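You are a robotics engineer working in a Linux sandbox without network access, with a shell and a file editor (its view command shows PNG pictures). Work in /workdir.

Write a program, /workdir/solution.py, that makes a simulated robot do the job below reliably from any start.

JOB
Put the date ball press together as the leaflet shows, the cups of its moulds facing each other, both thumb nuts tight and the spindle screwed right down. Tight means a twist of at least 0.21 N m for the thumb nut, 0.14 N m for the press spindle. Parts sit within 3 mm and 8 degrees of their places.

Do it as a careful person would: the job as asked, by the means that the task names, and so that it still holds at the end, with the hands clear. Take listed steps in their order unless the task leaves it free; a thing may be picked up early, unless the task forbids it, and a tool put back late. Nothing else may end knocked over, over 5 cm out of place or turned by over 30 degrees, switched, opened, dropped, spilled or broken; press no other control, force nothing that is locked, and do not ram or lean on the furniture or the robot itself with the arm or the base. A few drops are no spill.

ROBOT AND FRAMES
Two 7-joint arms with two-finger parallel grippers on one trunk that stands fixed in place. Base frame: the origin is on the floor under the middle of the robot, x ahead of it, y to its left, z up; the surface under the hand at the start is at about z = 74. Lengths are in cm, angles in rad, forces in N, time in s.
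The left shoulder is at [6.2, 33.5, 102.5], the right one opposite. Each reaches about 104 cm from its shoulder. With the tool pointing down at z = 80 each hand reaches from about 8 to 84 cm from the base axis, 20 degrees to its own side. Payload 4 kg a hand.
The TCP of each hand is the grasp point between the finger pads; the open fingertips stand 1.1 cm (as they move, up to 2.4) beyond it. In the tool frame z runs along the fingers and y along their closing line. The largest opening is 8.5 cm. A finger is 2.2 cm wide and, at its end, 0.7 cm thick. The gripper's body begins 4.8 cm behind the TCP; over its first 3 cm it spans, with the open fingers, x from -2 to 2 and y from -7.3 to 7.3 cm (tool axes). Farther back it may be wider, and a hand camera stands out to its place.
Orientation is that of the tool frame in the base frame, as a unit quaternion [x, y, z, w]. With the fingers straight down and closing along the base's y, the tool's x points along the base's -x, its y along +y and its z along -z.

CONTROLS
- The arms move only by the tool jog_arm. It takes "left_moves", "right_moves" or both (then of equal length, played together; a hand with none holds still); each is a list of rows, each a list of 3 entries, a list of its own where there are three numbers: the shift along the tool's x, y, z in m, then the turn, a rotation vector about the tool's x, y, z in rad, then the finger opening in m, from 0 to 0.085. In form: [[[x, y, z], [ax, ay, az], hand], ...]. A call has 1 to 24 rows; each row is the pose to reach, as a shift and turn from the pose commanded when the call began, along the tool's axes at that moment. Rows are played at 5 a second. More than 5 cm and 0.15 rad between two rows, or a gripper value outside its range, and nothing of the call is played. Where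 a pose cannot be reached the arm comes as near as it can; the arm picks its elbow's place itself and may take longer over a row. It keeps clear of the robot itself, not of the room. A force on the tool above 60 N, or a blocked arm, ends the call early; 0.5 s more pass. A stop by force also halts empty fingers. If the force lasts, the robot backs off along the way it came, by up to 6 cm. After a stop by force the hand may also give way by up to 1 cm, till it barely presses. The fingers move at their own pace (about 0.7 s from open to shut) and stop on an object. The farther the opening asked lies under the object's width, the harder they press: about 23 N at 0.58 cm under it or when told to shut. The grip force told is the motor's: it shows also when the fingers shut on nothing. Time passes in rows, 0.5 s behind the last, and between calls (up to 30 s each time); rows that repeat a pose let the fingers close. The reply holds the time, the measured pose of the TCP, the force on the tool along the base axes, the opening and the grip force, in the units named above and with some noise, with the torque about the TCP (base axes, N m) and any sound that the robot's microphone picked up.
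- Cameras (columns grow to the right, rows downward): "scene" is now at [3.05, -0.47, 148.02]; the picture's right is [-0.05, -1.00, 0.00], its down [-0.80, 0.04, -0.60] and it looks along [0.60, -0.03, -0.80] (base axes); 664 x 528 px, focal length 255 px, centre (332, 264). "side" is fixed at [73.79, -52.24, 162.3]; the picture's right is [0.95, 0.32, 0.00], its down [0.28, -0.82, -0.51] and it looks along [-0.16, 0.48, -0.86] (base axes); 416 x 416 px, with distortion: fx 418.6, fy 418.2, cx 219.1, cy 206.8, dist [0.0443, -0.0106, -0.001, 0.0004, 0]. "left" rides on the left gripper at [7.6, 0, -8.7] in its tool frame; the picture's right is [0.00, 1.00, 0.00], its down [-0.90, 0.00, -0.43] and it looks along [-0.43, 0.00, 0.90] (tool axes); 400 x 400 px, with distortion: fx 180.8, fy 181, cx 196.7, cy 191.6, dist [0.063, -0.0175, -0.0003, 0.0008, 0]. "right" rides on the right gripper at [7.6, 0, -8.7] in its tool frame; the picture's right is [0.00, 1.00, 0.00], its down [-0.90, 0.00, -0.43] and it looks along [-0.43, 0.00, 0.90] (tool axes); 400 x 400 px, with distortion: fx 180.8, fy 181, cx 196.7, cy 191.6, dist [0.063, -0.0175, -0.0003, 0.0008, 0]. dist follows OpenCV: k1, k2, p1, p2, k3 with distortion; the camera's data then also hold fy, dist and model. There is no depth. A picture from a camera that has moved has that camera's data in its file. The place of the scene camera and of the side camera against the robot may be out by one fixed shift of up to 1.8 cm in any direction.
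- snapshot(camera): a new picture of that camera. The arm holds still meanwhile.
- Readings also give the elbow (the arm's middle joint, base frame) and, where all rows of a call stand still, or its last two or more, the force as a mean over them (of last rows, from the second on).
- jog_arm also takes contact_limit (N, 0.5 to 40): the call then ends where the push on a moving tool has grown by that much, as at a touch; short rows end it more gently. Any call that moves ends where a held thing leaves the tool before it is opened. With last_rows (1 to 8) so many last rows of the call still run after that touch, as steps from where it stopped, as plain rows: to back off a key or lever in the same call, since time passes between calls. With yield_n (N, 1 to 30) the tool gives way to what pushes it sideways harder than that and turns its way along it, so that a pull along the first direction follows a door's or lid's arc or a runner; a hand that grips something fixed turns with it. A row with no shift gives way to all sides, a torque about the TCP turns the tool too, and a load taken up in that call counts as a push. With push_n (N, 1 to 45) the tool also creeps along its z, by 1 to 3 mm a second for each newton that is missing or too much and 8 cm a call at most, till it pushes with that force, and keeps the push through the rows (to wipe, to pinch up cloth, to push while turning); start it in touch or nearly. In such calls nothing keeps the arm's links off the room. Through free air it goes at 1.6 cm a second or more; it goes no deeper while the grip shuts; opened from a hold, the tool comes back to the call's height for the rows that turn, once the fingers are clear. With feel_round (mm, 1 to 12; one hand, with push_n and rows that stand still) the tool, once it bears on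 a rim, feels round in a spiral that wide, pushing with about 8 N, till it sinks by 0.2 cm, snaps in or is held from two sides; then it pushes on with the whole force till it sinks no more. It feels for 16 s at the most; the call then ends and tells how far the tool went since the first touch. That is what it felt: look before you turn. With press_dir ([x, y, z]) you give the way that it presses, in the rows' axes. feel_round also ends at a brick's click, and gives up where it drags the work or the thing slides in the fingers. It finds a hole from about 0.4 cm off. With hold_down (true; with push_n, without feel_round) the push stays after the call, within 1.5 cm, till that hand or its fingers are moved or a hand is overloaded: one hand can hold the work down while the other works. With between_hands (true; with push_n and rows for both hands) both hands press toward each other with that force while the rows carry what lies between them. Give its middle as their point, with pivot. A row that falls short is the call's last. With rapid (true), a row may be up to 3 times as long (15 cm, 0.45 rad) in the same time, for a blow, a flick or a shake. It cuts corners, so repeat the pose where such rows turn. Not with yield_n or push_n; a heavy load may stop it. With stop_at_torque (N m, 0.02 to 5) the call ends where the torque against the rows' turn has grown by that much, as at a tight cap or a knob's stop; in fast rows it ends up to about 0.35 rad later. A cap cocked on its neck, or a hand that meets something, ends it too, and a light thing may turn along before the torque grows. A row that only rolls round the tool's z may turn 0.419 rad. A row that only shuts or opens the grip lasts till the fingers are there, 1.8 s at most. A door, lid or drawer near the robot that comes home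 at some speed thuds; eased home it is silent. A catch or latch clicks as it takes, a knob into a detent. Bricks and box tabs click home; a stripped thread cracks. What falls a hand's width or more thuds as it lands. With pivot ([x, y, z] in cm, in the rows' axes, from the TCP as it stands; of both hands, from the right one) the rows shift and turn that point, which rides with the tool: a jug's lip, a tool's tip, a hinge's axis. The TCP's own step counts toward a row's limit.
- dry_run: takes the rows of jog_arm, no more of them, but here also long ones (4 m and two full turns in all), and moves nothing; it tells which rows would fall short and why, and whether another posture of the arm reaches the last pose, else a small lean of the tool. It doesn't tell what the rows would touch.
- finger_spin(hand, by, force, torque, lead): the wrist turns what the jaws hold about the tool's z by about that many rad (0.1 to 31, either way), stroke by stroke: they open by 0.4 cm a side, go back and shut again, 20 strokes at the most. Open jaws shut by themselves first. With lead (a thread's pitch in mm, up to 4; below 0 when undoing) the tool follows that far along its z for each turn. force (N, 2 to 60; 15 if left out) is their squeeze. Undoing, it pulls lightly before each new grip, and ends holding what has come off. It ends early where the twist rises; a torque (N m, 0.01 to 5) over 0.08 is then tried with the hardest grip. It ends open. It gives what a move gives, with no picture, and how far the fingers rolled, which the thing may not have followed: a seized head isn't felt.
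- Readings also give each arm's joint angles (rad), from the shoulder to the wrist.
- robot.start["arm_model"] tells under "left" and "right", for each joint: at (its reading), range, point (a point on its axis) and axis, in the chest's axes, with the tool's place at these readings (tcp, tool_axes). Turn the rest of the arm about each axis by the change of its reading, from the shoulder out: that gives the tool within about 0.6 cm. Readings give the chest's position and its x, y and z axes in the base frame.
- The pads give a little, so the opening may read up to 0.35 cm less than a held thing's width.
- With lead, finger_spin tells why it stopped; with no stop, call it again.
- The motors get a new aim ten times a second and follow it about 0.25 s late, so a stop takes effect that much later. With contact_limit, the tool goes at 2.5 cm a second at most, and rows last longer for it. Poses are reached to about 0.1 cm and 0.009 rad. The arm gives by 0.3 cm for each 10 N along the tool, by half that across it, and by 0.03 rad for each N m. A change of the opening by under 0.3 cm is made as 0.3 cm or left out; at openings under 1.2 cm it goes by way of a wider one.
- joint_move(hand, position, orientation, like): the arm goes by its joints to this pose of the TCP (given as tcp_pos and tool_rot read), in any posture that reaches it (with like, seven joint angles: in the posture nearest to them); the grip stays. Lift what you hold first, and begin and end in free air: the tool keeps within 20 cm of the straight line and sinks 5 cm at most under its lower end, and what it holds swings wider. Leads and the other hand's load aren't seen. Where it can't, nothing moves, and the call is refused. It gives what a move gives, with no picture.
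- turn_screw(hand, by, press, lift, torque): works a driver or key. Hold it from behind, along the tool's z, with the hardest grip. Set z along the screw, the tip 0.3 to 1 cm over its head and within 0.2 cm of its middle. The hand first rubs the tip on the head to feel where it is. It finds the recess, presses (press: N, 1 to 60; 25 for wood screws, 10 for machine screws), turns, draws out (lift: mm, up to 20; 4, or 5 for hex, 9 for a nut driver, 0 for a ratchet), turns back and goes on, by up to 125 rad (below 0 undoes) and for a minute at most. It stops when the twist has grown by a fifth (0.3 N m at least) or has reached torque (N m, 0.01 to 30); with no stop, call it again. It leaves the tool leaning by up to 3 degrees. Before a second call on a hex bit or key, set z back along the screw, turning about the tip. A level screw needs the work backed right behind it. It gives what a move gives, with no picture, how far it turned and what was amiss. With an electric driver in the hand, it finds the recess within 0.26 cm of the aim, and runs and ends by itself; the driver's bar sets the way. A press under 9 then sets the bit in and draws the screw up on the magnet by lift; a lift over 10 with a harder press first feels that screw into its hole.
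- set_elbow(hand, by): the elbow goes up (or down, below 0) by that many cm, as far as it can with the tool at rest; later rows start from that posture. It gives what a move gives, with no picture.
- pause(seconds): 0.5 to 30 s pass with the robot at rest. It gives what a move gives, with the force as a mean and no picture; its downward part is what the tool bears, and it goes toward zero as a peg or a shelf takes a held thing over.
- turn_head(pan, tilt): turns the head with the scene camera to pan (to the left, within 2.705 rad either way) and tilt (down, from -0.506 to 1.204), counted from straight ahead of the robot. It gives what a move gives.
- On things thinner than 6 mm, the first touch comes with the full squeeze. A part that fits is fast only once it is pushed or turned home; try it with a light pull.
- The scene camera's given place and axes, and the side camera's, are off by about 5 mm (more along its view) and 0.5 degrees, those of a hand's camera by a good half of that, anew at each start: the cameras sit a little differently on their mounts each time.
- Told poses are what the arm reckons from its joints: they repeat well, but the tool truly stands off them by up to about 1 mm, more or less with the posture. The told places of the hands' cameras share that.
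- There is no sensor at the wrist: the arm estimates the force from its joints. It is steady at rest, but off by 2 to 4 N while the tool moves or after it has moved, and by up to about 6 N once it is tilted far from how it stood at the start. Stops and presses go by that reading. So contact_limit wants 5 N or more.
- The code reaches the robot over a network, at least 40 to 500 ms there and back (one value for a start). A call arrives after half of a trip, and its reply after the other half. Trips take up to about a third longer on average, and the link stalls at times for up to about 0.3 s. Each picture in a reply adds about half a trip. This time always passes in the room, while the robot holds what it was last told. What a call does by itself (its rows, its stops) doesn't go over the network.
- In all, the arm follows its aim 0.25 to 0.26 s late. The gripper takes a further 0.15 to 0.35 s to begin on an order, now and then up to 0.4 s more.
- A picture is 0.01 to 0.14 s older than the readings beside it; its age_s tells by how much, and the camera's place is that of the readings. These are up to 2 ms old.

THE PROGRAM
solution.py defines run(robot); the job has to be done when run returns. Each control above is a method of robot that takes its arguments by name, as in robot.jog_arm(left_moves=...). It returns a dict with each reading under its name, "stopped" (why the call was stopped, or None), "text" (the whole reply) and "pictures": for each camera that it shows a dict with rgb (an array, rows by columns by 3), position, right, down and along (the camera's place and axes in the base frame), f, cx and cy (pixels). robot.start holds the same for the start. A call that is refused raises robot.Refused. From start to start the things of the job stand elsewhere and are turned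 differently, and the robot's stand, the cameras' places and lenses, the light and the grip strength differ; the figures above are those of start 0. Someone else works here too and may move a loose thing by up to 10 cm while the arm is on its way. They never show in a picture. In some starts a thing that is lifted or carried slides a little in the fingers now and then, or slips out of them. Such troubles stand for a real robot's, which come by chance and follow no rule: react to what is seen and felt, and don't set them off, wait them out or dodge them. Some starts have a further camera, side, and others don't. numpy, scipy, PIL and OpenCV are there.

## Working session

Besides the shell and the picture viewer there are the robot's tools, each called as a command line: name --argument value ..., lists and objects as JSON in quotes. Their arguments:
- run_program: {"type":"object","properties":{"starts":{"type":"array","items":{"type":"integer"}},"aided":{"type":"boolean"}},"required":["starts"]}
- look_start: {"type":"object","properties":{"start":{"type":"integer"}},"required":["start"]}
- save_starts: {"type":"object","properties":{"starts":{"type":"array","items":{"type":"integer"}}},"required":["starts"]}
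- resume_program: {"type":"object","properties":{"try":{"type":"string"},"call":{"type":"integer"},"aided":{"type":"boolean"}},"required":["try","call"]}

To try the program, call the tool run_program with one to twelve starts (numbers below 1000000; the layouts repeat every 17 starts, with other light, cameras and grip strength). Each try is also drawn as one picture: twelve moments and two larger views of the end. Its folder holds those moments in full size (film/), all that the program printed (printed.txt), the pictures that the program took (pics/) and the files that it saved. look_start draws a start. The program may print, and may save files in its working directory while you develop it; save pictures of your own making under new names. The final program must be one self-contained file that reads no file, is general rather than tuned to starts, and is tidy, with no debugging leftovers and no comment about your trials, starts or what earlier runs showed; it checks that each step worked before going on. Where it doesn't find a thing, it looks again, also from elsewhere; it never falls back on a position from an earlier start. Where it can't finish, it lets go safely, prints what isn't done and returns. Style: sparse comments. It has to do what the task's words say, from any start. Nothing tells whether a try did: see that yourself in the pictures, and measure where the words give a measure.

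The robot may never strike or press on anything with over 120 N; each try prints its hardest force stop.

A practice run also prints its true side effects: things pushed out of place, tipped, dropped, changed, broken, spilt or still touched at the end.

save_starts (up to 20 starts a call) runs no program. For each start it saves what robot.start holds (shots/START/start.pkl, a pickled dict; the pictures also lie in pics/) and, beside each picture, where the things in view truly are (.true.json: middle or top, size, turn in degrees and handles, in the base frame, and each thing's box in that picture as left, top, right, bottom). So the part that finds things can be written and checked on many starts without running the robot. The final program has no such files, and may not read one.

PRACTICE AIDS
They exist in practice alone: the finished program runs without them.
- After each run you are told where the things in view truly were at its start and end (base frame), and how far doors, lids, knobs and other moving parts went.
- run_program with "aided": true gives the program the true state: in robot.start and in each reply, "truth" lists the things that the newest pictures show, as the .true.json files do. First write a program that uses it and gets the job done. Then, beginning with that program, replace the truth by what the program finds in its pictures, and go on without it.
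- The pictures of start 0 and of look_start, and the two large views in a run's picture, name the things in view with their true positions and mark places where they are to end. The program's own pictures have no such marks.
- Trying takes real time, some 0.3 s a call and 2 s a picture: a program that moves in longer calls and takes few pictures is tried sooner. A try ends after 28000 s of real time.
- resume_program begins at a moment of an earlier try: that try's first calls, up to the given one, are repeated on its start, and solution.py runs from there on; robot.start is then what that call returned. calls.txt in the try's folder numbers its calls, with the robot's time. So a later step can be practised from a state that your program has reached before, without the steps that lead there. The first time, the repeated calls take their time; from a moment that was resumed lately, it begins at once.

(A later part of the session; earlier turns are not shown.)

View /workdir/tmp/m.png

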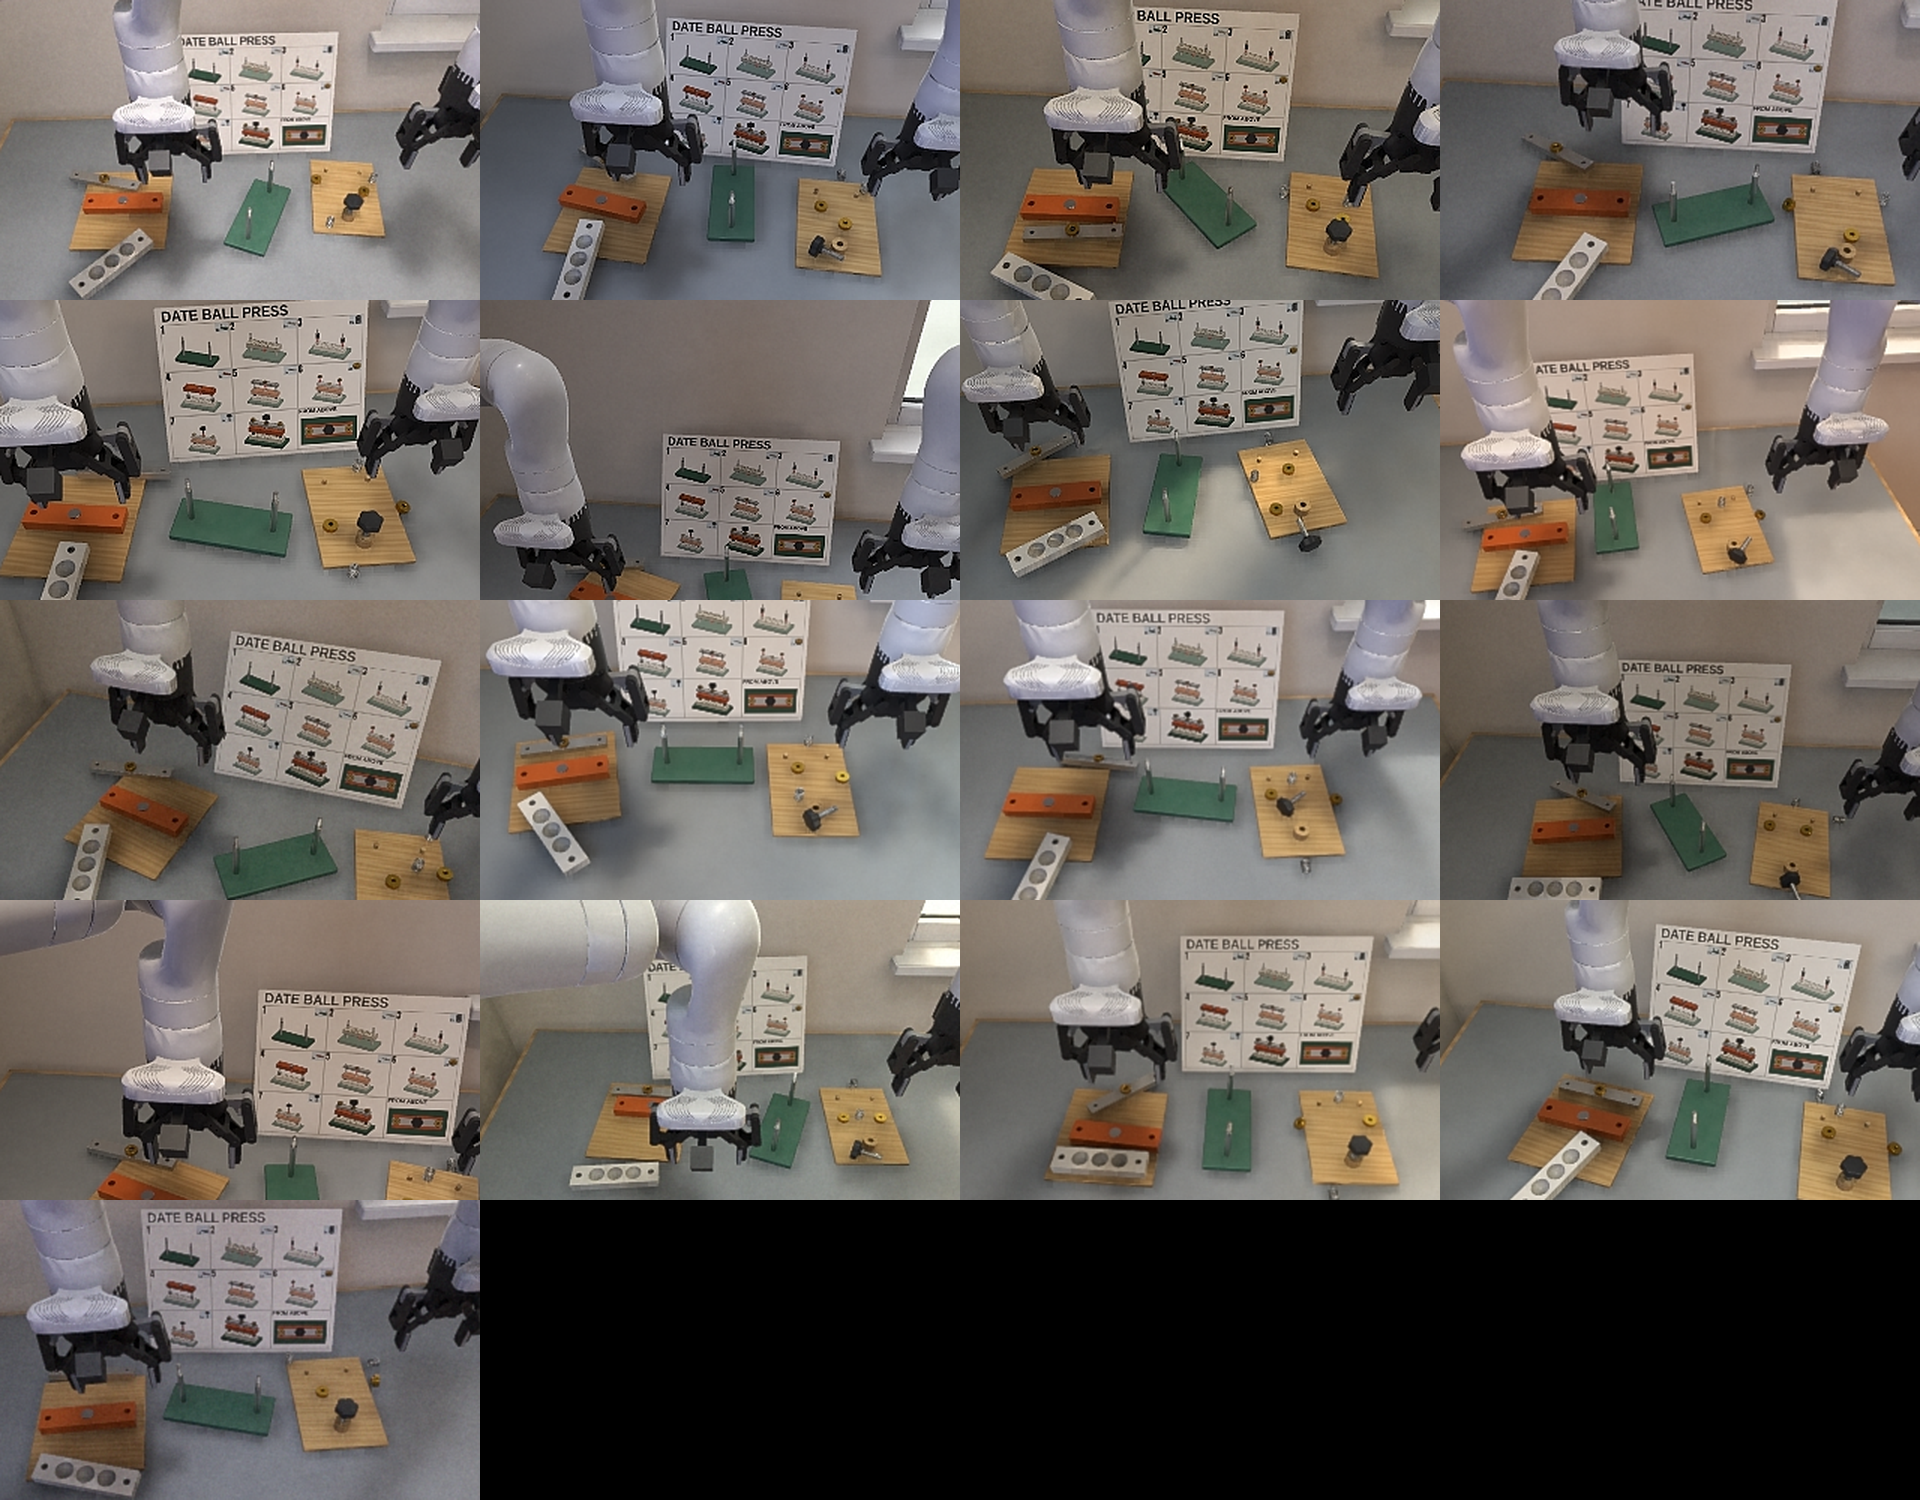

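```bash
cd /workdir; python3 -c "
import json,glob
for i in range(17):
    seen={}
    for c in ['scene','side','left','right']:
        try: t=json.load(open(f'shots/{i}/pics/000_{c}.true.json'))
        except: continue
        for o in t['things']:
            seen[(o['name'],tuple(o['centre']))]=o
    print('---',i)
    for k,o in sorted(seen.items()):
        print('  ',o['name'].ljust(14),o['centre'],o['size'],'yaw',o['yaw'],'tilt',o['tilt'],o['foot_top_z'],{a:b for a,b in o.items() if a not in('name','centre','size','yaw','tilt','foot_top_z','box')} or '')
"
```

```text
--- 0
   bridge bar     [74.2, 31.4, 76.1] [18.8, 3.0, 2.2] yaw -106.0 tilt 0 [75.0, 77.2] 
   coil spring    [57.8, -24.3, 76.2] [1.9, 1.8, 2.4] yaw -5.0 tilt 0 [75.0, 77.4] 
   coil spring    [71.7, -38.3, 76.2] [1.9, 1.8, 2.4] yaw -29.0 tilt 0 [75.0, 77.4] 
   lower mould    [48.8, 25.6, 75.8] [18.8, 5.0, 2.2] yaw -47.0 tilt 5 [74.0, 77.5] 
   mould board    [65.7, 25.4, 74.5] [22.0, 25.0, 1.0] yaw -92.0 tilt 0 [74.0, 75.0] 
   peg board      [67.4, -30.3, 75.6] [17.0, 25.0, 3.2] yaw -97.0 tilt 0 [74.0, 77.2] 
   press base     [61.5, -7.7, 80.1] [22.0, 10.0, 12.3] yaw 156.0 tilt 0 [74.0, 86.3] 
   press spindle  [60.0, -29.3, 78.3] [4.6, 4.6, 6.6] yaw 83.0 tilt 0 [75.0, 81.6] 
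   thumb nut      [67.3, -34.9, 75.7] [2.8, 2.8, 1.5] yaw 83.0 tilt 0 [75.0, 76.5] 
   thumb nut      [72.1, -23.5, 75.7] [2.8, 2.8, 1.5] yaw -24.0 tilt 0 [75.0, 76.5] 
   upper mould    [66.0, 25.4, 76.2] [18.8, 5.0, 2.5] yaw -92.0 tilt 0 [75.0, 77.5] 
--- 1
   bridge bar     [76.7, 36.2, 75.9] [18.8, 3.0, 2.2] yaw -126.0 tilt 7 [74.0, 77.8] 
   coil spring    [73.5, -24.5, 76.2] [1.9, 1.8, 2.4] yaw 29.0 tilt 0 [75.0, 77.4] 
   coil spring    [78.7, -19.9, 74.9] [1.9, 1.8, 2.4] yaw 88.0 tilt 90 [74.0, 75.8] 
   lower mould    [47.9, 33.8, 75.9] [18.8, 5.0, 2.2] yaw 180.0 tilt 5 [74.0, 77.8] 
   mould board    [62.5, 31.5, 74.5] [22.0, 25.0, 1.0] yaw -93.0 tilt 0 [74.0, 75.0] 
   peg board      [63.9, -17.9, 75.6] [17.0, 25.0, 3.2] yaw -92.0 tilt 0 [74.0, 77.2] 
   press base     [67.8, 4.9, 80.1] [22.0, 10.0, 12.3] yaw -177.0 tilt 0 [74.0, 86.3] 
   press spindle  [54.0, -15.1, 77.5] [4.6, 4.6, 6.6] yaw 140.0 tilt 95 [74.0, 80.9] 
   thumb nut      [62.7, -19.4, 75.7] [2.8, 2.8, 1.5] yaw -114.0 tilt 0 [75.0, 76.5] 
   thumb nut      [67.3, -14.5, 75.7] [2.8, 2.8, 1.5] yaw 63.0 tilt 0 [75.0, 76.5] 
   upper mould    [63.3, 33.4, 76.2] [18.8, 5.0, 2.5] yaw 79.0 tilt 0 [75.0, 77.5] 
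--- 2
   bridge bar     [57.8, 26.7, 76.1] [18.8, 3.0, 2.2] yaw 96.0 tilt 0 [75.0, 77.2] 
   coil spring    [69.4, -27.4, 76.2] [1.9, 1.8, 2.4] yaw 42.0 tilt 0 [75.0, 77.4] 
   coil spring    [72.0, -14.7, 75.2] [1.9, 1.8, 2.4] yaw -41.0 tilt 0 [74.0, 76.4] 
   lower mould    [45.8, 29.4, 75.6] [18.8, 5.0, 2.2] yaw -113.0 tilt 5 [74.0, 77.3] 
   mould board    [63.4, 28.4, 74.5] [22.0, 25.0, 1.0] yaw -89.0 tilt 0 [74.0, 75.0] 
   peg board      [65.2, -23.7, 75.6] [17.0, 25.0, 3.2] yaw -95.0 tilt 0 [74.0, 77.2] 
   press base     [68.0, 1.9, 80.1] [22.0, 10.0, 12.3] yaw -140.0 tilt 0 [74.0, 86.3] 
   press spindle  [57.7, -23.0, 78.3] [4.6, 4.6, 6.6] yaw 85.0 tilt 0 [75.0, 81.6] 
   thumb nut      [64.2, -25.6, 75.7] [2.8, 2.8, 1.5] yaw -74.0 tilt 0 [75.0, 76.5] 
   thumb nut      [67.8, -20.1, 75.7] [2.8, 2.8, 1.5] yaw 121.0 tilt 0 [75.0, 76.5] 
   upper mould    [63.7, 28.4, 76.2] [18.8, 5.0, 2.5] yaw -89.0 tilt 0 [75.0, 77.5] 
--- 3
   bridge bar     [73.8, 34.3, 75.8] [18.8, 3.0, 2.2] yaw -120.0 tilt 7 [74.0, 77.7] 
   coil spring    [66.4, -33.4, 75.2] [1.9, 1.8, 2.4] yaw -107.0 tilt 0 [74.0, 76.4] 
   coil spring    [74.1, -20.7, 74.9] [1.9, 1.8, 2.4] yaw 90.0 tilt 90 [73.7, 76.0] 
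   leaflet        [88.4, 0.2, 87.3] [42.0, 19.3, 26.5] yaw -89.0 tilt 0 [74.0, 100.5] 
   lower mould    [42.2, 24.9, 75.8] [18.8, 5.0, 2.2] yaw 156.0 tilt 4 [74.0, 77.5] 
   mould board    [59.3, 26.0, 74.5] [22.0, 25.0, 1.0] yaw -88.0 tilt 0 [74.0, 75.0] 
   peg board      [59.5, -24.0, 75.6] [17.0, 25.0, 3.2] yaw -90.0 tilt 0 [74.0, 77.2] 
   press base     [60.0, 0.2, 80.1] [22.0, 10.0, 12.3] yaw 111.0 tilt 0 [74.0, 86.3] 
   press spindle  [48.4, -22.7, 77.5] [4.6, 4.6, 6.6] yaw -10.0 tilt 95 [74.5, 80.5] 
   thumb nut      [56.2, -25.6, 75.7] [2.8, 2.8, 1.5] yaw 167.0 tilt 0 [75.0, 76.5] 
   thumb nut      [63.2, -14.7, 75.3] [2.8, 2.8, 1.5] yaw -101.0 tilt 54 [73.6, 77.0] 
   upper mould    [59.6, 26.0, 76.2] [18.8, 5.0, 2.5] yaw -88.0 tilt 0 [75.0, 77.5] 
--- 4
   bridge bar     [78.5, 16.0, 75.8] [18.8, 3.0, 2.2] yaw -94.0 tilt 19 [74.0, 77.5] 
   coil spring    [50.6, -25.6, 75.2] [1.9, 1.8, 2.4] yaw 0.0 tilt 0 [74.0, 76.4] 
   coil spring    [75.8, -32.0, 76.2] [1.9, 1.8, 2.4] yaw 70.0 tilt 0 [75.0, 77.4] 
   lower mould    [50.0, 25.0, 75.8] [18.8, 5.0, 2.2] yaw -9.0 tilt 5 [74.0, 77.7] 
   mould board    [65.9, 24.4, 74.5] [22.0, 25.0, 1.0] yaw -98.0 tilt 0 [74.0, 75.0] 
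   peg board      [64.5, -29.0, 75.6] [17.0, 25.0, 3.2] yaw -90.0 tilt 0 [74.0, 77.2] 
   press base     [62.6, -5.0, 80.1] [22.0, 10.0, 12.3] yaw 74.0 tilt 0 [74.0, 86.3] 
   press spindle  [57.0, -29.0, 78.3] [4.6, 4.6, 6.6] yaw 90.0 tilt 0 [75.0, 81.6] 
   thumb nut      [60.5, -23.3, 75.7] [2.8, 2.8, 1.5] yaw 23.0 tilt 0 [75.0, 76.5] 
   thumb nut      [64.7, -38.5, 74.9] [2.8, 2.8, 1.5] yaw 13.0 tilt 18 [73.7, 76.2] 
   upper mould    [66.2, 24.3, 76.2] [18.8, 5.0, 2.5] yaw -98.0 tilt 0 [75.0, 77.5] 
--- 5
   bridge bar     [76.3, 37.1, 76.1] [18.8, 3.0, 2.2] yaw 100.0 tilt 0 [75.0, 77.2] 
   coil spring    [49.2, -15.8, 74.9] [1.9, 1.8, 2.4] yaw 90.0 tilt 90 [73.6, 76.1] 
   coil spring    [60.1, -7.4, 76.2] [1.9, 1.8, 2.4] yaw 155.0 tilt 0 [75.0, 77.4] 
   lower mould    [56.2, 34.6, 76.1] [18.8, 5.0, 2.2] yaw -107.0 tilt 0 [75.0, 77.2] 
   mould board    [64.3, 32.1, 74.5] [22.0, 25.0, 1.0] yaw -107.0 tilt 0 [74.0, 75.0] 
   peg board      [64.5, -14.0, 75.6] [17.0, 25.0, 3.2] yaw -90.0 tilt 0 [74.0, 77.2] 
   press base     [67.1, 5.4, 80.1] [22.0, 10.0, 12.3] yaw 15.0 tilt 0 [74.0, 86.3] 
   press spindle  [57.0, -14.0, 78.3] [4.6, 4.6, 6.6] yaw 90.0 tilt 0 [75.0, 81.6] 
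   thumb nut      [62.6, -11.8, 75.7] [2.8, 2.8, 1.5] yaw 73.0 tilt 0 [75.0, 76.5] 
   thumb nut      [65.0, -18.5, 75.7] [2.8, 2.8, 1.5] yaw 90.0 tilt 0 [75.0, 76.5] 
   upper mould    [64.6, 32.0, 76.2] [18.8, 5.0, 2.5] yaw -107.0 tilt 0 [75.0, 77.5] 
--- 6
   bridge bar     [72.8, 31.9, 76.0] [18.8, 3.0, 2.2] yaw 130.0 tilt 7 [74.0, 77.9] 
   coil spring    [61.3, -17.8, 76.2] [1.9, 1.8, 2.4] yaw -23.0 tilt 0 [75.0, 77.4] 
   coil spring    [74.0, -23.2, 74.9] [1.9, 1.8, 2.4] yaw -83.0 tilt 90 [73.6, 76.1] 
   lower mould    [47.3, 24.3, 76.1] [18.8, 5.0, 2.2] yaw 118.0 tilt 0 [75.0, 77.2] 
   mould board    [59.2, 25.6, 74.5] [22.0, 25.0, 1.0] yaw -88.0 tilt 0 [74.0, 75.0] 
   peg board      [59.4, -25.4, 75.6] [17.0, 25.0, 3.2] yaw -81.0 tilt 0 [74.0, 77.2] 
   press base     [58.9, 0.3, 80.1] [22.0, 10.0, 12.3] yaw 169.0 tilt 0 [74.0, 86.3] 
   press spindle  [45.4, -25.7, 76.5] [4.6, 4.6, 6.6] yaw -118.0 tilt 95 [73.6, 79.3] 
   thumb nut      [52.1, -21.1, 75.7] [2.8, 2.8, 1.5] yaw -159.0 tilt 0 [75.0, 76.5] 
   thumb nut      [62.9, -25.7, 75.7] [2.8, 2.8, 1.5] yaw 174.0 tilt 0 [75.0, 76.5] 
   upper mould    [59.5, 25.6, 76.2] [18.8, 5.0, 2.5] yaw -88.0 tilt 0 [75.0, 77.5] 
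--- 7
   bridge bar     [70.9, 36.1, 76.1] [18.8, 3.0, 2.2] yaw -78.0 tilt 0 [75.0, 77.2] 
   coil spring    [70.3, -18.1, 76.2] [1.9, 1.8, 2.4] yaw -142.0 tilt 0 [75.0, 77.4] 
   coil spring    [74.7, -26.5, 75.2] [1.9, 1.8, 2.4] yaw -168.0 tilt 0 [74.0, 76.4] 
   lower mould    [49.2, 30.3, 75.9] [18.8, 5.0, 2.2] yaw 166.0 tilt 5 [74.0, 77.9] 
   mould board    [63.6, 29.4, 74.5] [22.0, 25.0, 1.0] yaw -88.0 tilt 0 [74.0, 75.0] 
   peg board      [63.8, -17.8, 75.6] [17.0, 25.0, 3.2] yaw -85.0 tilt 0 [74.0, 77.2] 
   press base     [69.4, 9.0, 80.1] [22.0, 10.0, 12.3] yaw -176.0 tilt 0 [74.0, 86.3] 
   press spindle  [54.6, -20.2, 77.5] [4.6, 4.6, 6.6] yaw 60.0 tilt 95 [74.1, 80.8] 
   thumb nut      [65.5, -13.3, 75.7] [2.8, 2.8, 1.5] yaw 95.0 tilt 0 [75.0, 76.5] 
   thumb nut      [66.1, -27.1, 74.9] [2.8, 2.8, 1.5] yaw -153.0 tilt 18 [73.7, 76.2] 
   upper mould    [63.9, 29.5, 76.2] [18.8, 5.0, 2.5] yaw -88.0 tilt 0 [75.0, 77.5] 
--- 8
   bridge bar     [72.3, 48.1, 76.1] [18.8, 3.0, 2.2] yaw -82.0 tilt 0 [75.0, 77.2] 
   coil spring    [63.7, -15.3, 76.2] [1.9, 1.8, 2.4] yaw -14.0 tilt 0 [75.0, 77.4] 
   coil spring    [72.3, -17.5, 76.2] [1.9, 1.8, 2.4] yaw 26.0 tilt 0 [75.0, 77.4] 
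   lower mould    [45.3, 44.3, 75.8] [18.8, 5.0, 2.2] yaw 15.0 tilt 4 [74.0, 77.6] 
   mould board    [61.2, 40.1, 74.5] [22.0, 25.0, 1.0] yaw -101.0 tilt 0 [74.0, 75.0] 
   peg board      [59.5, -12.9, 75.6] [17.0, 25.0, 3.2] yaw -81.0 tilt 0 [74.0, 77.2] 
   press base     [56.7, 10.8, 80.1] [22.0, 10.0, 12.3] yaw -56.0 tilt 0 [74.0, 86.3] 
   press spindle  [48.4, -15.3, 77.5] [4.6, 4.6, 6.6] yaw -146.0 tilt 95 [74.1, 80.8] 
   thumb nut      [58.6, -11.1, 75.7] [2.8, 2.8, 1.5] yaw 164.0 tilt 0 [75.0, 76.5] 
   thumb nut      [63.1, -20.3, 75.7] [2.8, 2.8, 1.5] yaw 62.0 tilt 0 [75.0, 76.5] 
   upper mould    [61.5, 40.1, 76.2] [18.8, 5.0, 2.5] yaw -101.0 tilt 0 [75.0, 77.5] 
--- 9
   bridge bar     [73.4, 36.3, 76.1] [18.8, 3.0, 2.2] yaw -78.0 tilt 0 [75.0, 77.2] 
   coil spring    [60.6, -14.8, 76.2] [1.9, 1.8, 2.4] yaw 137.0 tilt 0 [75.0, 77.4] 
   coil spring    [76.3, -18.1, 76.2] [1.9, 1.8, 2.4] yaw -24.0 tilt 0 [75.0, 77.4] 
   lower mould    [50.1, 33.3, 75.9] [18.8, 5.0, 2.2] yaw -140.0 tilt 5 [74.0, 77.8] 
   mould board    [65.1, 34.6, 74.5] [22.0, 25.0, 1.0] yaw -78.0 tilt 0 [74.0, 75.0] 
   peg board      [64.1, -17.5, 75.6] [17.0, 25.0, 3.2] yaw -89.0 tilt 0 [74.0, 77.2] 
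   press base     [69.3, 5.2, 80.1] [22.0, 10.0, 12.3] yaw 91.0 tilt 0 [74.0, 86.3] 
   press spindle  [54.7, -18.7, 77.4] [4.6, 4.6, 6.6] yaw 34.0 tilt 95 [73.9, 81.0] 
   thumb nut      [65.7, -24.2, 75.7] [2.8, 2.8, 1.5] yaw -25.0 tilt 0 [75.0, 76.5] 
   thumb nut      [68.1, -15.1, 75.7] [2.8, 2.8, 1.5] yaw 74.0 tilt 0 [75.0, 76.5] 
   upper mould    [65.3, 34.6, 76.2] [18.8, 5.0, 2.5] yaw -78.0 tilt 0 [75.0, 77.5] 
--- 10
   bridge bar     [74.3, 20.0, 75.5] [18.8, 3.0, 2.2] yaw 80.0 tilt 20 [74.0, 77.1] 
   coil spring    [44.5, -24.2, 74.9] [1.9, 1.8, 2.4] yaw -89.0 tilt 90 [74.0, 75.8] 
   coil spring    [66.9, -24.8, 76.2] [1.9, 1.8, 2.4] yaw 84.0 tilt 0 [75.0, 77.4] 
   lower mould    [42.9, 28.1, 75.8] [18.8, 5.0, 2.2] yaw -17.0 tilt 4 [74.0, 77.5] 
   mould board    [60.2, 29.0, 74.5] [22.0, 25.0, 1.0] yaw -94.0 tilt 0 [74.0, 75.0] 
   peg board      [59.5, -24.3, 75.6] [17.0, 25.0, 3.2] yaw -89.0 tilt 0 [74.0, 77.2] 
   press base     [62.5, -0.5, 80.1] [22.0, 10.0, 12.3] yaw -99.0 tilt 0 [74.0, 86.3] 
   press spindle  [59.3, -23.7, 77.5] [4.6, 4.6, 6.6] yaw 40.0 tilt 95 [74.1, 80.9] 
   thumb nut      [61.3, -33.8, 74.9] [2.8, 2.8, 1.5] yaw 76.0 tilt 16 [73.7, 76.1] 
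   thumb nut      [62.4, -19.4, 75.7] [2.8, 2.8, 1.5] yaw 5.0 tilt 0 [75.0, 76.5] 
   upper mould    [60.5, 28.9, 76.2] [18.8, 5.0, 2.5] yaw -94.0 tilt 0 [75.0, 77.5] 
--- 11
   bridge bar     [72.1, 29.4, 76.1] [18.8, 3.0, 2.2] yaw -115.0 tilt 0 [75.0, 77.2] 
   coil spring    [68.5, -34.8, 74.9] [1.9, 1.8, 2.4] yaw 171.0 tilt 90 [73.6, 76.1] 
   coil spring    [73.3, -24.9, 75.2] [1.9, 1.8, 2.4] yaw -128.0 tilt 0 [74.0, 76.4] 
   lower mould    [44.2, 28.9, 75.6] [18.8, 5.0, 2.2] yaw 93.0 tilt 13 [74.0, 77.2] 
   mould board    [59.9, 28.6, 74.5] [22.0, 25.0, 1.0] yaw -82.0 tilt 0 [74.0, 75.0] 
   peg board      [60.0, -22.4, 75.6] [17.0, 25.0, 3.2] yaw -99.0 tilt 0 [74.0, 77.2] 
   press base     [63.1, 2.3, 80.1] [22.0, 10.0, 12.3] yaw -151.0 tilt 0 [74.0, 86.3] 
   press spindle  [46.2, -20.8, 77.5] [4.6, 4.6, 6.6] yaw 82.0 tilt 95 [74.4, 80.5] 
   thumb nut      [63.5, -26.0, 75.7] [2.8, 2.8, 1.5] yaw 56.0 tilt 0 [75.0, 76.5] 
   thumb nut      [64.7, -17.5, 75.7] [2.8, 2.8, 1.5] yaw 180.0 tilt 0 [75.0, 76.5] 
   upper mould    [60.2, 28.6, 76.2] [18.8, 5.0, 2.5] yaw -82.0 tilt 0 [75.0, 77.5] 
--- 12
   bridge bar     [75.0, 27.2, 76.1] [18.8, 3.0, 2.2] yaw 77.0 tilt 0 [75.0, 77.2] 
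   coil spring    [73.4, -31.6, 76.2] [1.9, 1.8, 2.4] yaw 19.0 tilt 0 [75.0, 77.4] 
   coil spring    [77.4, -37.2, 74.9] [1.9, 1.8, 2.4] yaw -101.0 tilt 90 [73.6, 76.1] 
   leaflet        [93.5, -17.7, 87.3] [42.0, 19.3, 26.5] yaw -90.0 tilt 0 [74.0, 100.5] 
   lower mould    [48.0, 26.9, 75.7] [18.8, 5.0, 2.2] yaw 82.0 tilt 8 [74.0, 77.3] 
   mould board    [62.8, 21.5, 74.5] [22.0, 25.0, 1.0] yaw -110.0 tilt 0 [74.0, 75.0] 
   peg board      [64.1, -30.7, 75.6] [17.0, 25.0, 3.2] yaw -102.0 tilt 0 [74.0, 77.2] 
   press base     [63.7, -5.4, 80.1] [22.0, 10.0, 12.3] yaw 4.0 tilt 0 [74.0, 86.3] 
   press spindle  [53.4, -29.9, 77.5] [4.6, 4.6, 6.6] yaw 23.0 tilt 95 [74.2, 80.7] 
   thumb nut      [65.5, -26.4, 75.7] [2.8, 2.8, 1.5] yaw 78.0 tilt 0 [75.0, 76.5] 
   thumb nut      [65.6, -38.5, 75.7] [2.8, 2.8, 1.5] yaw 91.0 tilt 0 [75.0, 76.5] 
   upper mould    [63.1, 21.4, 76.2] [18.8, 5.0, 2.5] yaw -110.0 tilt 0 [75.0, 77.5] 
--- 13
   bridge bar     [78.5, 20.1, 76.1] [18.8, 3.0, 2.2] yaw -93.0 tilt 0 [75.0, 77.2] 
   coil spring    [71.0, -33.6, 76.2] [1.9, 1.8, 2.4] yaw 82.0 tilt 0 [75.0, 77.4] 
   coil spring    [83.4, -34.9, 75.2] [1.9, 1.8, 2.4] yaw -10.0 tilt 0 [74.0, 76.4] 
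   lower mould    [52.6, 24.0, 75.1] [18.8, 5.0, 2.2] yaw 94.0 tilt 0 [74.0, 76.2] 
   peg board      [69.5, -34.0, 75.6] [17.0, 25.0, 3.2] yaw -90.0 tilt 0 [74.0, 77.2] 
   press base     [67.3, -14.0, 80.1] [22.0, 10.0, 12.3] yaw -20.0 tilt 0 [74.0, 86.3] 
   press spindle  [57.9, -32.0, 77.5] [4.6, 4.6, 6.6] yaw 142.0 tilt 95 [74.1, 80.8] 
   thumb nut      [70.0, -38.5, 75.7] [2.8, 2.8, 1.5] yaw 90.0 tilt 0 [75.0, 76.5] 
   thumb nut      [70.0, -29.4, 75.7] [2.8, 2.8, 1.5] yaw 90.0 tilt 0 [75.0, 76.5] 
   upper mould    [72.6, 18.1, 76.2] [18.8, 5.0, 2.5] yaw 85.0 tilt 0 [75.0, 77.5] 
--- 14
   bridge bar     [70.0, 19.5, 76.1] [18.8, 3.0, 2.2] yaw -53.0 tilt 0 [75.0, 77.2] 
   coil spring    [44.3, -23.9, 74.9] [1.9, 1.8, 2.4] yaw -89.0 tilt 90 [73.6, 76.1] 
   coil spring    [68.8, -29.0, 76.2] [1.9, 1.8, 2.4] yaw 23.0 tilt 0 [75.0, 77.4] 
   lower mould    [50.3, 22.1, 76.1] [18.8, 5.0, 2.2] yaw -93.0 tilt 0 [75.0, 77.2] 
   mould board    [58.8, 21.6, 74.5] [22.0, 25.0, 1.0] yaw -93.0 tilt 0 [74.0, 75.0] 
   peg board      [59.5, -29.0, 75.6] [17.0, 25.0, 3.2] yaw -90.0 tilt 0 [74.0, 77.2] 
   press base     [60.6, -3.8, 80.1] [22.0, 10.0, 12.3] yaw 177.0 tilt 0 [74.0, 86.3] 
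   press spindle  [52.0, -29.0, 78.3] [4.6, 4.6, 6.6] yaw 90.0 tilt 0 [75.0, 81.6] 
   thumb nut      [61.8, -19.6, 75.2] [2.8, 2.8, 1.5] yaw -57.0 tilt 51 [73.3, 77.1] 
   thumb nut      [62.1, -34.5, 75.7] [2.8, 2.8, 1.5] yaw 23.0 tilt 0 [75.0, 76.5] 
   upper mould    [57.0, 19.9, 76.2] [18.8, 5.0, 2.5] yaw -97.0 tilt 0 [75.0, 77.5] 
--- 15
   bridge bar     [67.8, 28.4, 76.1] [18.8, 3.0, 2.2] yaw -99.0 tilt 0 [75.0, 77.2] 
   coil spring    [69.8, -22.8, 76.2] [1.9, 1.8, 2.4] yaw -77.0 tilt 0 [75.0, 77.4] 
   coil spring    [75.0, -19.1, 74.9] [1.9, 1.8, 2.4] yaw -91.0 tilt 90 [73.6, 76.1] 
   leaflet        [88.2, -0.9, 87.3] [42.0, 19.3, 26.5] yaw -93.0 tilt 0 [74.0, 100.5] 
   lower mould    [46.0, 31.3, 76.0] [18.8, 5.0, 2.2] yaw 151.0 tilt 5 [74.0, 78.0] 
   mould board    [59.4, 29.8, 74.5] [22.0, 25.0, 1.0] yaw -99.0 tilt 0 [74.0, 75.0] 
   peg board      [59.4, -23.2, 75.6] [17.0, 25.0, 3.2] yaw -95.0 tilt 0 [74.0, 77.2] 
   press base     [63.9, 6.1, 80.1] [22.0, 10.0, 12.3] yaw 176.0 tilt 0 [74.0, 86.3] 
   press spindle  [51.9, -22.6, 78.3] [4.6, 4.6, 6.6] yaw 85.0 tilt 0 [75.0, 81.6] 
   thumb nut      [61.6, -33.0, 74.9] [2.8, 2.8, 1.5] yaw 37.0 tilt 16 [73.7, 76.2] 
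   thumb nut      [63.4, -20.1, 75.7] [2.8, 2.8, 1.5] yaw -84.0 tilt 0 [75.0, 76.5] 
   upper mould    [59.7, 29.8, 76.2] [18.8, 5.0, 2.5] yaw -99.0 tilt 0 [75.0, 77.5] 
--- 16
   bridge bar     [78.0, 22.7, 75.8] [18.8, 3.0, 2.2] yaw -97.0 tilt 15 [74.0, 77.5] 
   coil spring    [74.5, -40.3, 74.9] [1.9, 1.8, 2.4] yaw -177.0 tilt 90 [73.6, 76.1] 
   coil spring    [76.7, -21.1, 76.2] [1.9, 1.8, 2.4] yaw -65.0 tilt 0 [75.0, 77.4] 
   lower mould    [50.5, 21.4, 75.9] [18.8, 5.0, 2.2] yaw 73.0 tilt 9 [74.0, 77.8] 
   mould board    [64.1, 22.2, 74.5] [22.0, 25.0, 1.0] yaw -90.0 tilt 0 [74.0, 75.0] 
   peg board      [64.6, -28.6, 75.6] [17.0, 25.0, 3.2] yaw -92.0 tilt 0 [74.0, 77.2] 
   press base     [64.7, -4.4, 80.1] [22.0, 10.0, 12.3] yaw 72.0 tilt 0 [74.0, 86.3] 
   press spindle  [57.1, -28.3, 78.3] [4.6, 4.6, 6.6] yaw 88.0 tilt 0 [75.0, 81.6] 
   thumb nut      [66.1, -26.3, 75.7] [2.8, 2.8, 1.5] yaw 32.0 tilt 0 [75.0, 76.5] 
   thumb nut      [68.5, -38.7, 75.3] [2.8, 2.8, 1.5] yaw -8.0 tilt 90 [73.5, 77.1] 
   upper mould    [64.4, 22.2, 76.2] [18.8, 5.0, 2.5] yaw -90.0 tilt 0 [75.0, 77.5] 
```

look_start --start 4

```text
time: 0.0
left_tcp_pos: [43.97, 13.52, 105.43]
left_tool_rot: [0.0, 1.0, 0.0, 0.0]
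left_ft_force: [0.0, 0.0, 0.0]
left_moment: [0.0, 0.0, 0.0]
left_finger_gap: 8.52
left_gripper_force: 0.1
left_joint angles: [-0.052, 0.38, -0.766, 1.471, 0.265, 1.395, 2.417]
left_elbow: [21.21, 34.51, 141.71]
right_tcp_pos: [51.56, -28.73, 99.27]
right_tool_rot: [-0.002, 1.0, -0.001, 0.0]
right_ft_force: [0.0, 0.0, 0.0]
right_moment: [0.0, 0.0, 0.0]
right_finger_gap: 8.52
right_gripper_force: 0.0
right_joint angles: [-0.51, 0.592, -1.002, 1.508, 0.508, 1.321, 2.604]
right_elbow: [25.69, -45.0, 137.7]
chest position: [0.0, -0.01, 102.47]
chest axes: [[1.0, 0.0, 0.0], [0.0, 1.0, 0.0], [0.0, 0.0, 1.0]]
head pan, tilt: [-0.086, 0.899]
pictures: runs/002_start4/pics/000_scene.png, runs/002_start4/pics/000_right.png, runs/002_start4/pics/000_left.png, runs/002_start4/pics/000_side.png
```

View /workdir/runs/002_start4/pics/000_scene.png

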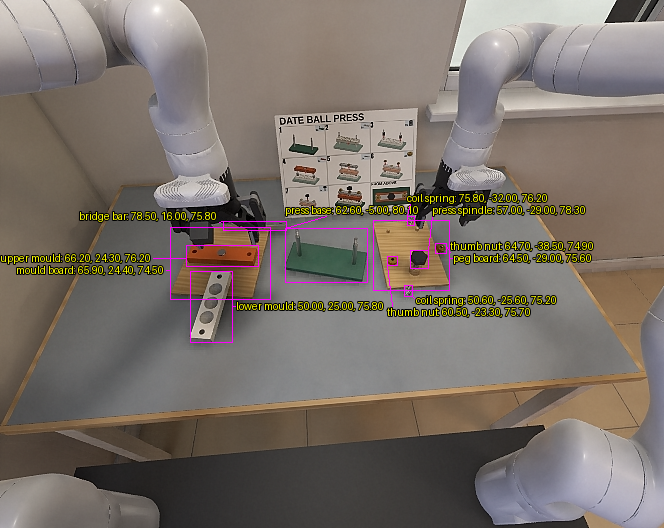

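```bash
cd /workdir; python3 -c "
from PIL import Image
W=Image.new('RGB',(4*416,3*416))
for k,i in enumerate([1,3,4,6,7,10,11,12,14,15,16,2]):
    im=Image.open(f'shots/{i}/pics/000_side.png')
    W.paste(im,((k%4)*416,(k//4)*416))
W.save('tmp/m.png')
im=Image.open('shots/4/pics/000_scene.png').crop((265,110,425,230)).resize((1280,960),Image.LANCZOS); im.save('tmp/l.png')
"
```

```text
(no output)
```

View /workdir/tmp/m.png

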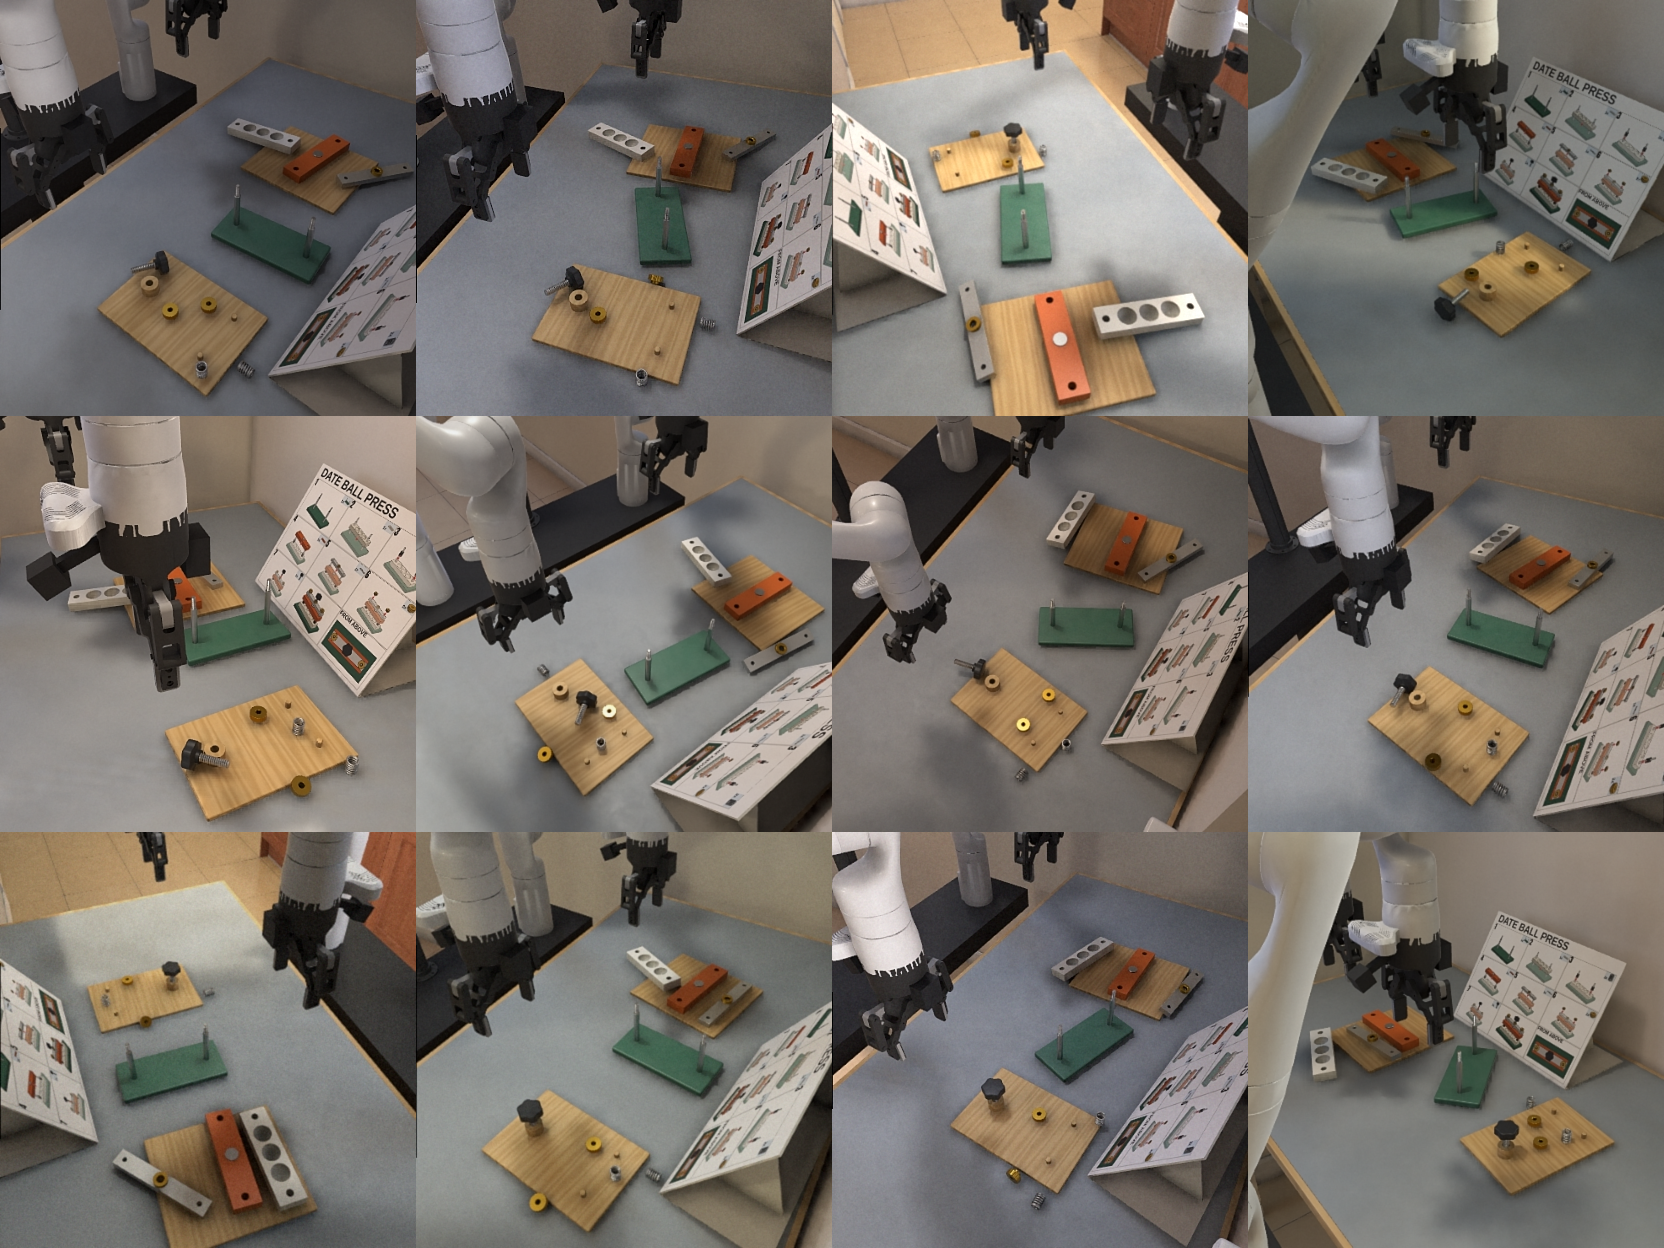

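View /workdir/tmp/l.png

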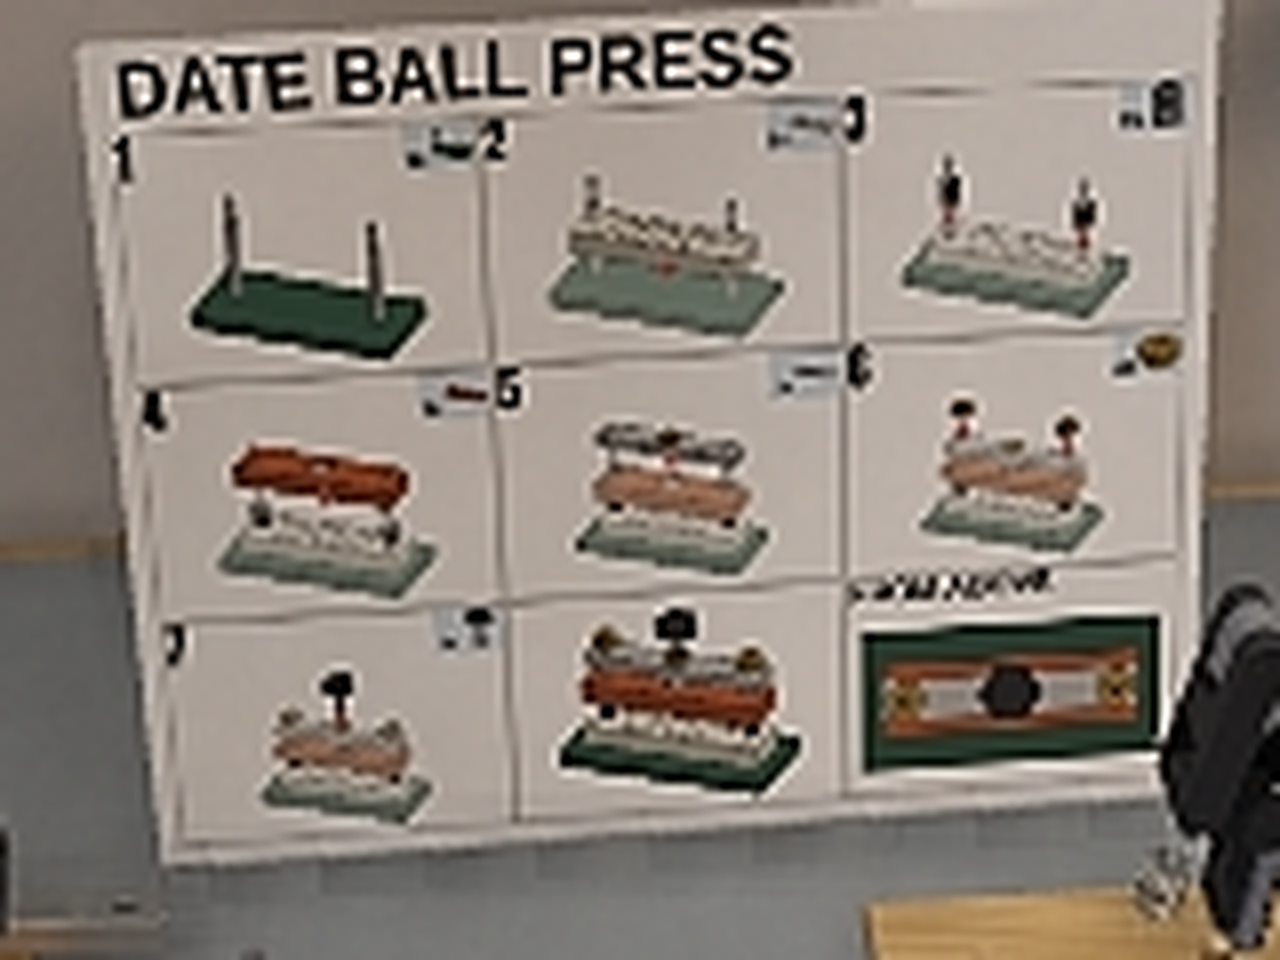

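```bash
cd /workdir; mkdir -p dev; cat > dev/base0.py <<'EOF'
import numpy as np, pickle, os, sys
from scipy.spatial.transform import Rotation as Rot
R0=np.diag([-1.,1,-1])
def Rz(a): return Rot.from_euler('z',a).as_matrix()
def Ry(a): return Rot.from_euler('y',a).as_matrix()
def Rx(a): return Rot.from_euler('x',a).as_matrix()
D=np.radians
class H:
    def __init__(s,robot):
        s.r=robot; s.last=robot.start; s.gap={'left':.085,'right':.085}; s.log=[]
    def pose(s,h):
        return np.array(s.last[h+'_tcp_pos']),Rot.from_quat(s.last[h+'_tool_rot']).as_matrix()
    def call(s,name,**k):
        s.last=getattr(s.r,name)(**k)
        s.log.append((name,k,s.last))
        return s.last
    def go(s,h,p,R=None,gap=None,step=4.5,astep=.14,**k):
        p0,Ra=s.pose(h)
        if R is None: R=Ra
        if gap is not None: s.gap[h]=gap
        d=Ra.T@(np.array(p,float)-p0); w=Rot.from_matrix(Ra.T@R).as_rotvec()
        n=int(max(1,np.ceil(np.linalg.norm(d)/step),np.ceil(np.linalg.norm(w)/astep)))
        m=min(n,24)
        rows=[[(d*(i+1)/n/100).tolist(),(w*(i+1)/n).tolist(),s.gap[h]] for i in range(m)]
        r=s.call('jog_arm',**{h+'_moves':rows},**k)
        if n>m and not r['stopped']: return s.go(h,p,R,gap,step,astep,**k)
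        p1,R1=s.pose(h)
        print('go',h,np.round(p,2),'err',np.round(p1-p,2),np.round(Rot.from_matrix(R1@R.T).as_rotvec(),3),'stop',r['stopped'],'F',r[h+'_ft_force'],'q',r[h+'_joint angles'],'pics',list(r.get('pictures',{})),'t',r['time'])
        return r
    def snap(s,c):
        r=s.call('snapshot',camera=c); return r['pictures'][c]
    def save(s,n='log.pkl'):
        pickle.dump(s.log,open(n,'wb'))
EOF
cat > dev/e1.py <<'EOF'
def run(robot):
    print(os.getcwd(), sys.version, os.listdir('.'), os.path.exists('/workdir/dev'))
    print([a for a in dir(robot) if not a.startswith('_')])
    h=H(robot)
    r=h.go('left',[45,35,105],R0)
    print(r['text']); print(r.keys())
    h.go('right',[66,-6,100],R0@Ry(D(35)))
    h.snap('right')
    h.go('right',[72,-6,100],R0@Ry(D(-25)))
    h.snap('right')
    h.go('right',[74,-16,97],R0@Ry(D(-25)))
    h.snap('right')
    h.go('right',[74,4,97],R0@Ry(D(-25)))
    h.snap('right')
    h.go('right',[62,-5,93],R0)
    h.snap('right')
    h.go('right',[55,-12,90],R0@Ry(D(-25)))
    h.snap('right')
    h.go('right',[58,-29,88],R0)
    h.snap('right')
    h.go('right',[60.5,-23,81],R0)
    h.snap('right')
    h.go('right',[60.5,-25,90],R0)
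    h.go('right',[52,-25.6,80],R0)
    h.snap('right')
    h.go('right',[50,-25,100],R0)
    h.go('left',[54,25,84],R0)
    h.snap('left')
    h.go('left',[68,24,84],R0)
    h.snap('left')
    h.go('left',[75,17,84],R0@Ry(D(-10)))
    h.snap('left')
    print(robot.dry_run(right_moves=[[[-0.5,0,0],[0,0,0],.085]]))
    print(robot.dry_run(right_moves=[[[0,0,0],[0,0,1.5],.085],[[0,0,0],[0,0,-1.5],.085]]))
    h.save()
EOF
cat dev/base0.py dev/e1.py > solution.py; python3 -c "
import numpy as np
from scipy.spatial.transform import Rotation as Rot
print(np.diag([-1.,1,-1])@Rot.from_euler('y',-.5).as_matrix())"
sed -i 's/h.go(.right.,\[66,-6,100\],R0@Ry(D(35)))/h.go("right",[60,-6,102],R0@Ry(D(-35)))/' solution.py
```

```text
[[-0.87758256  0.          0.47942554]
 [ 0.          1.          0.        ]
 [-0.47942554  0.         -0.87758256]]
```

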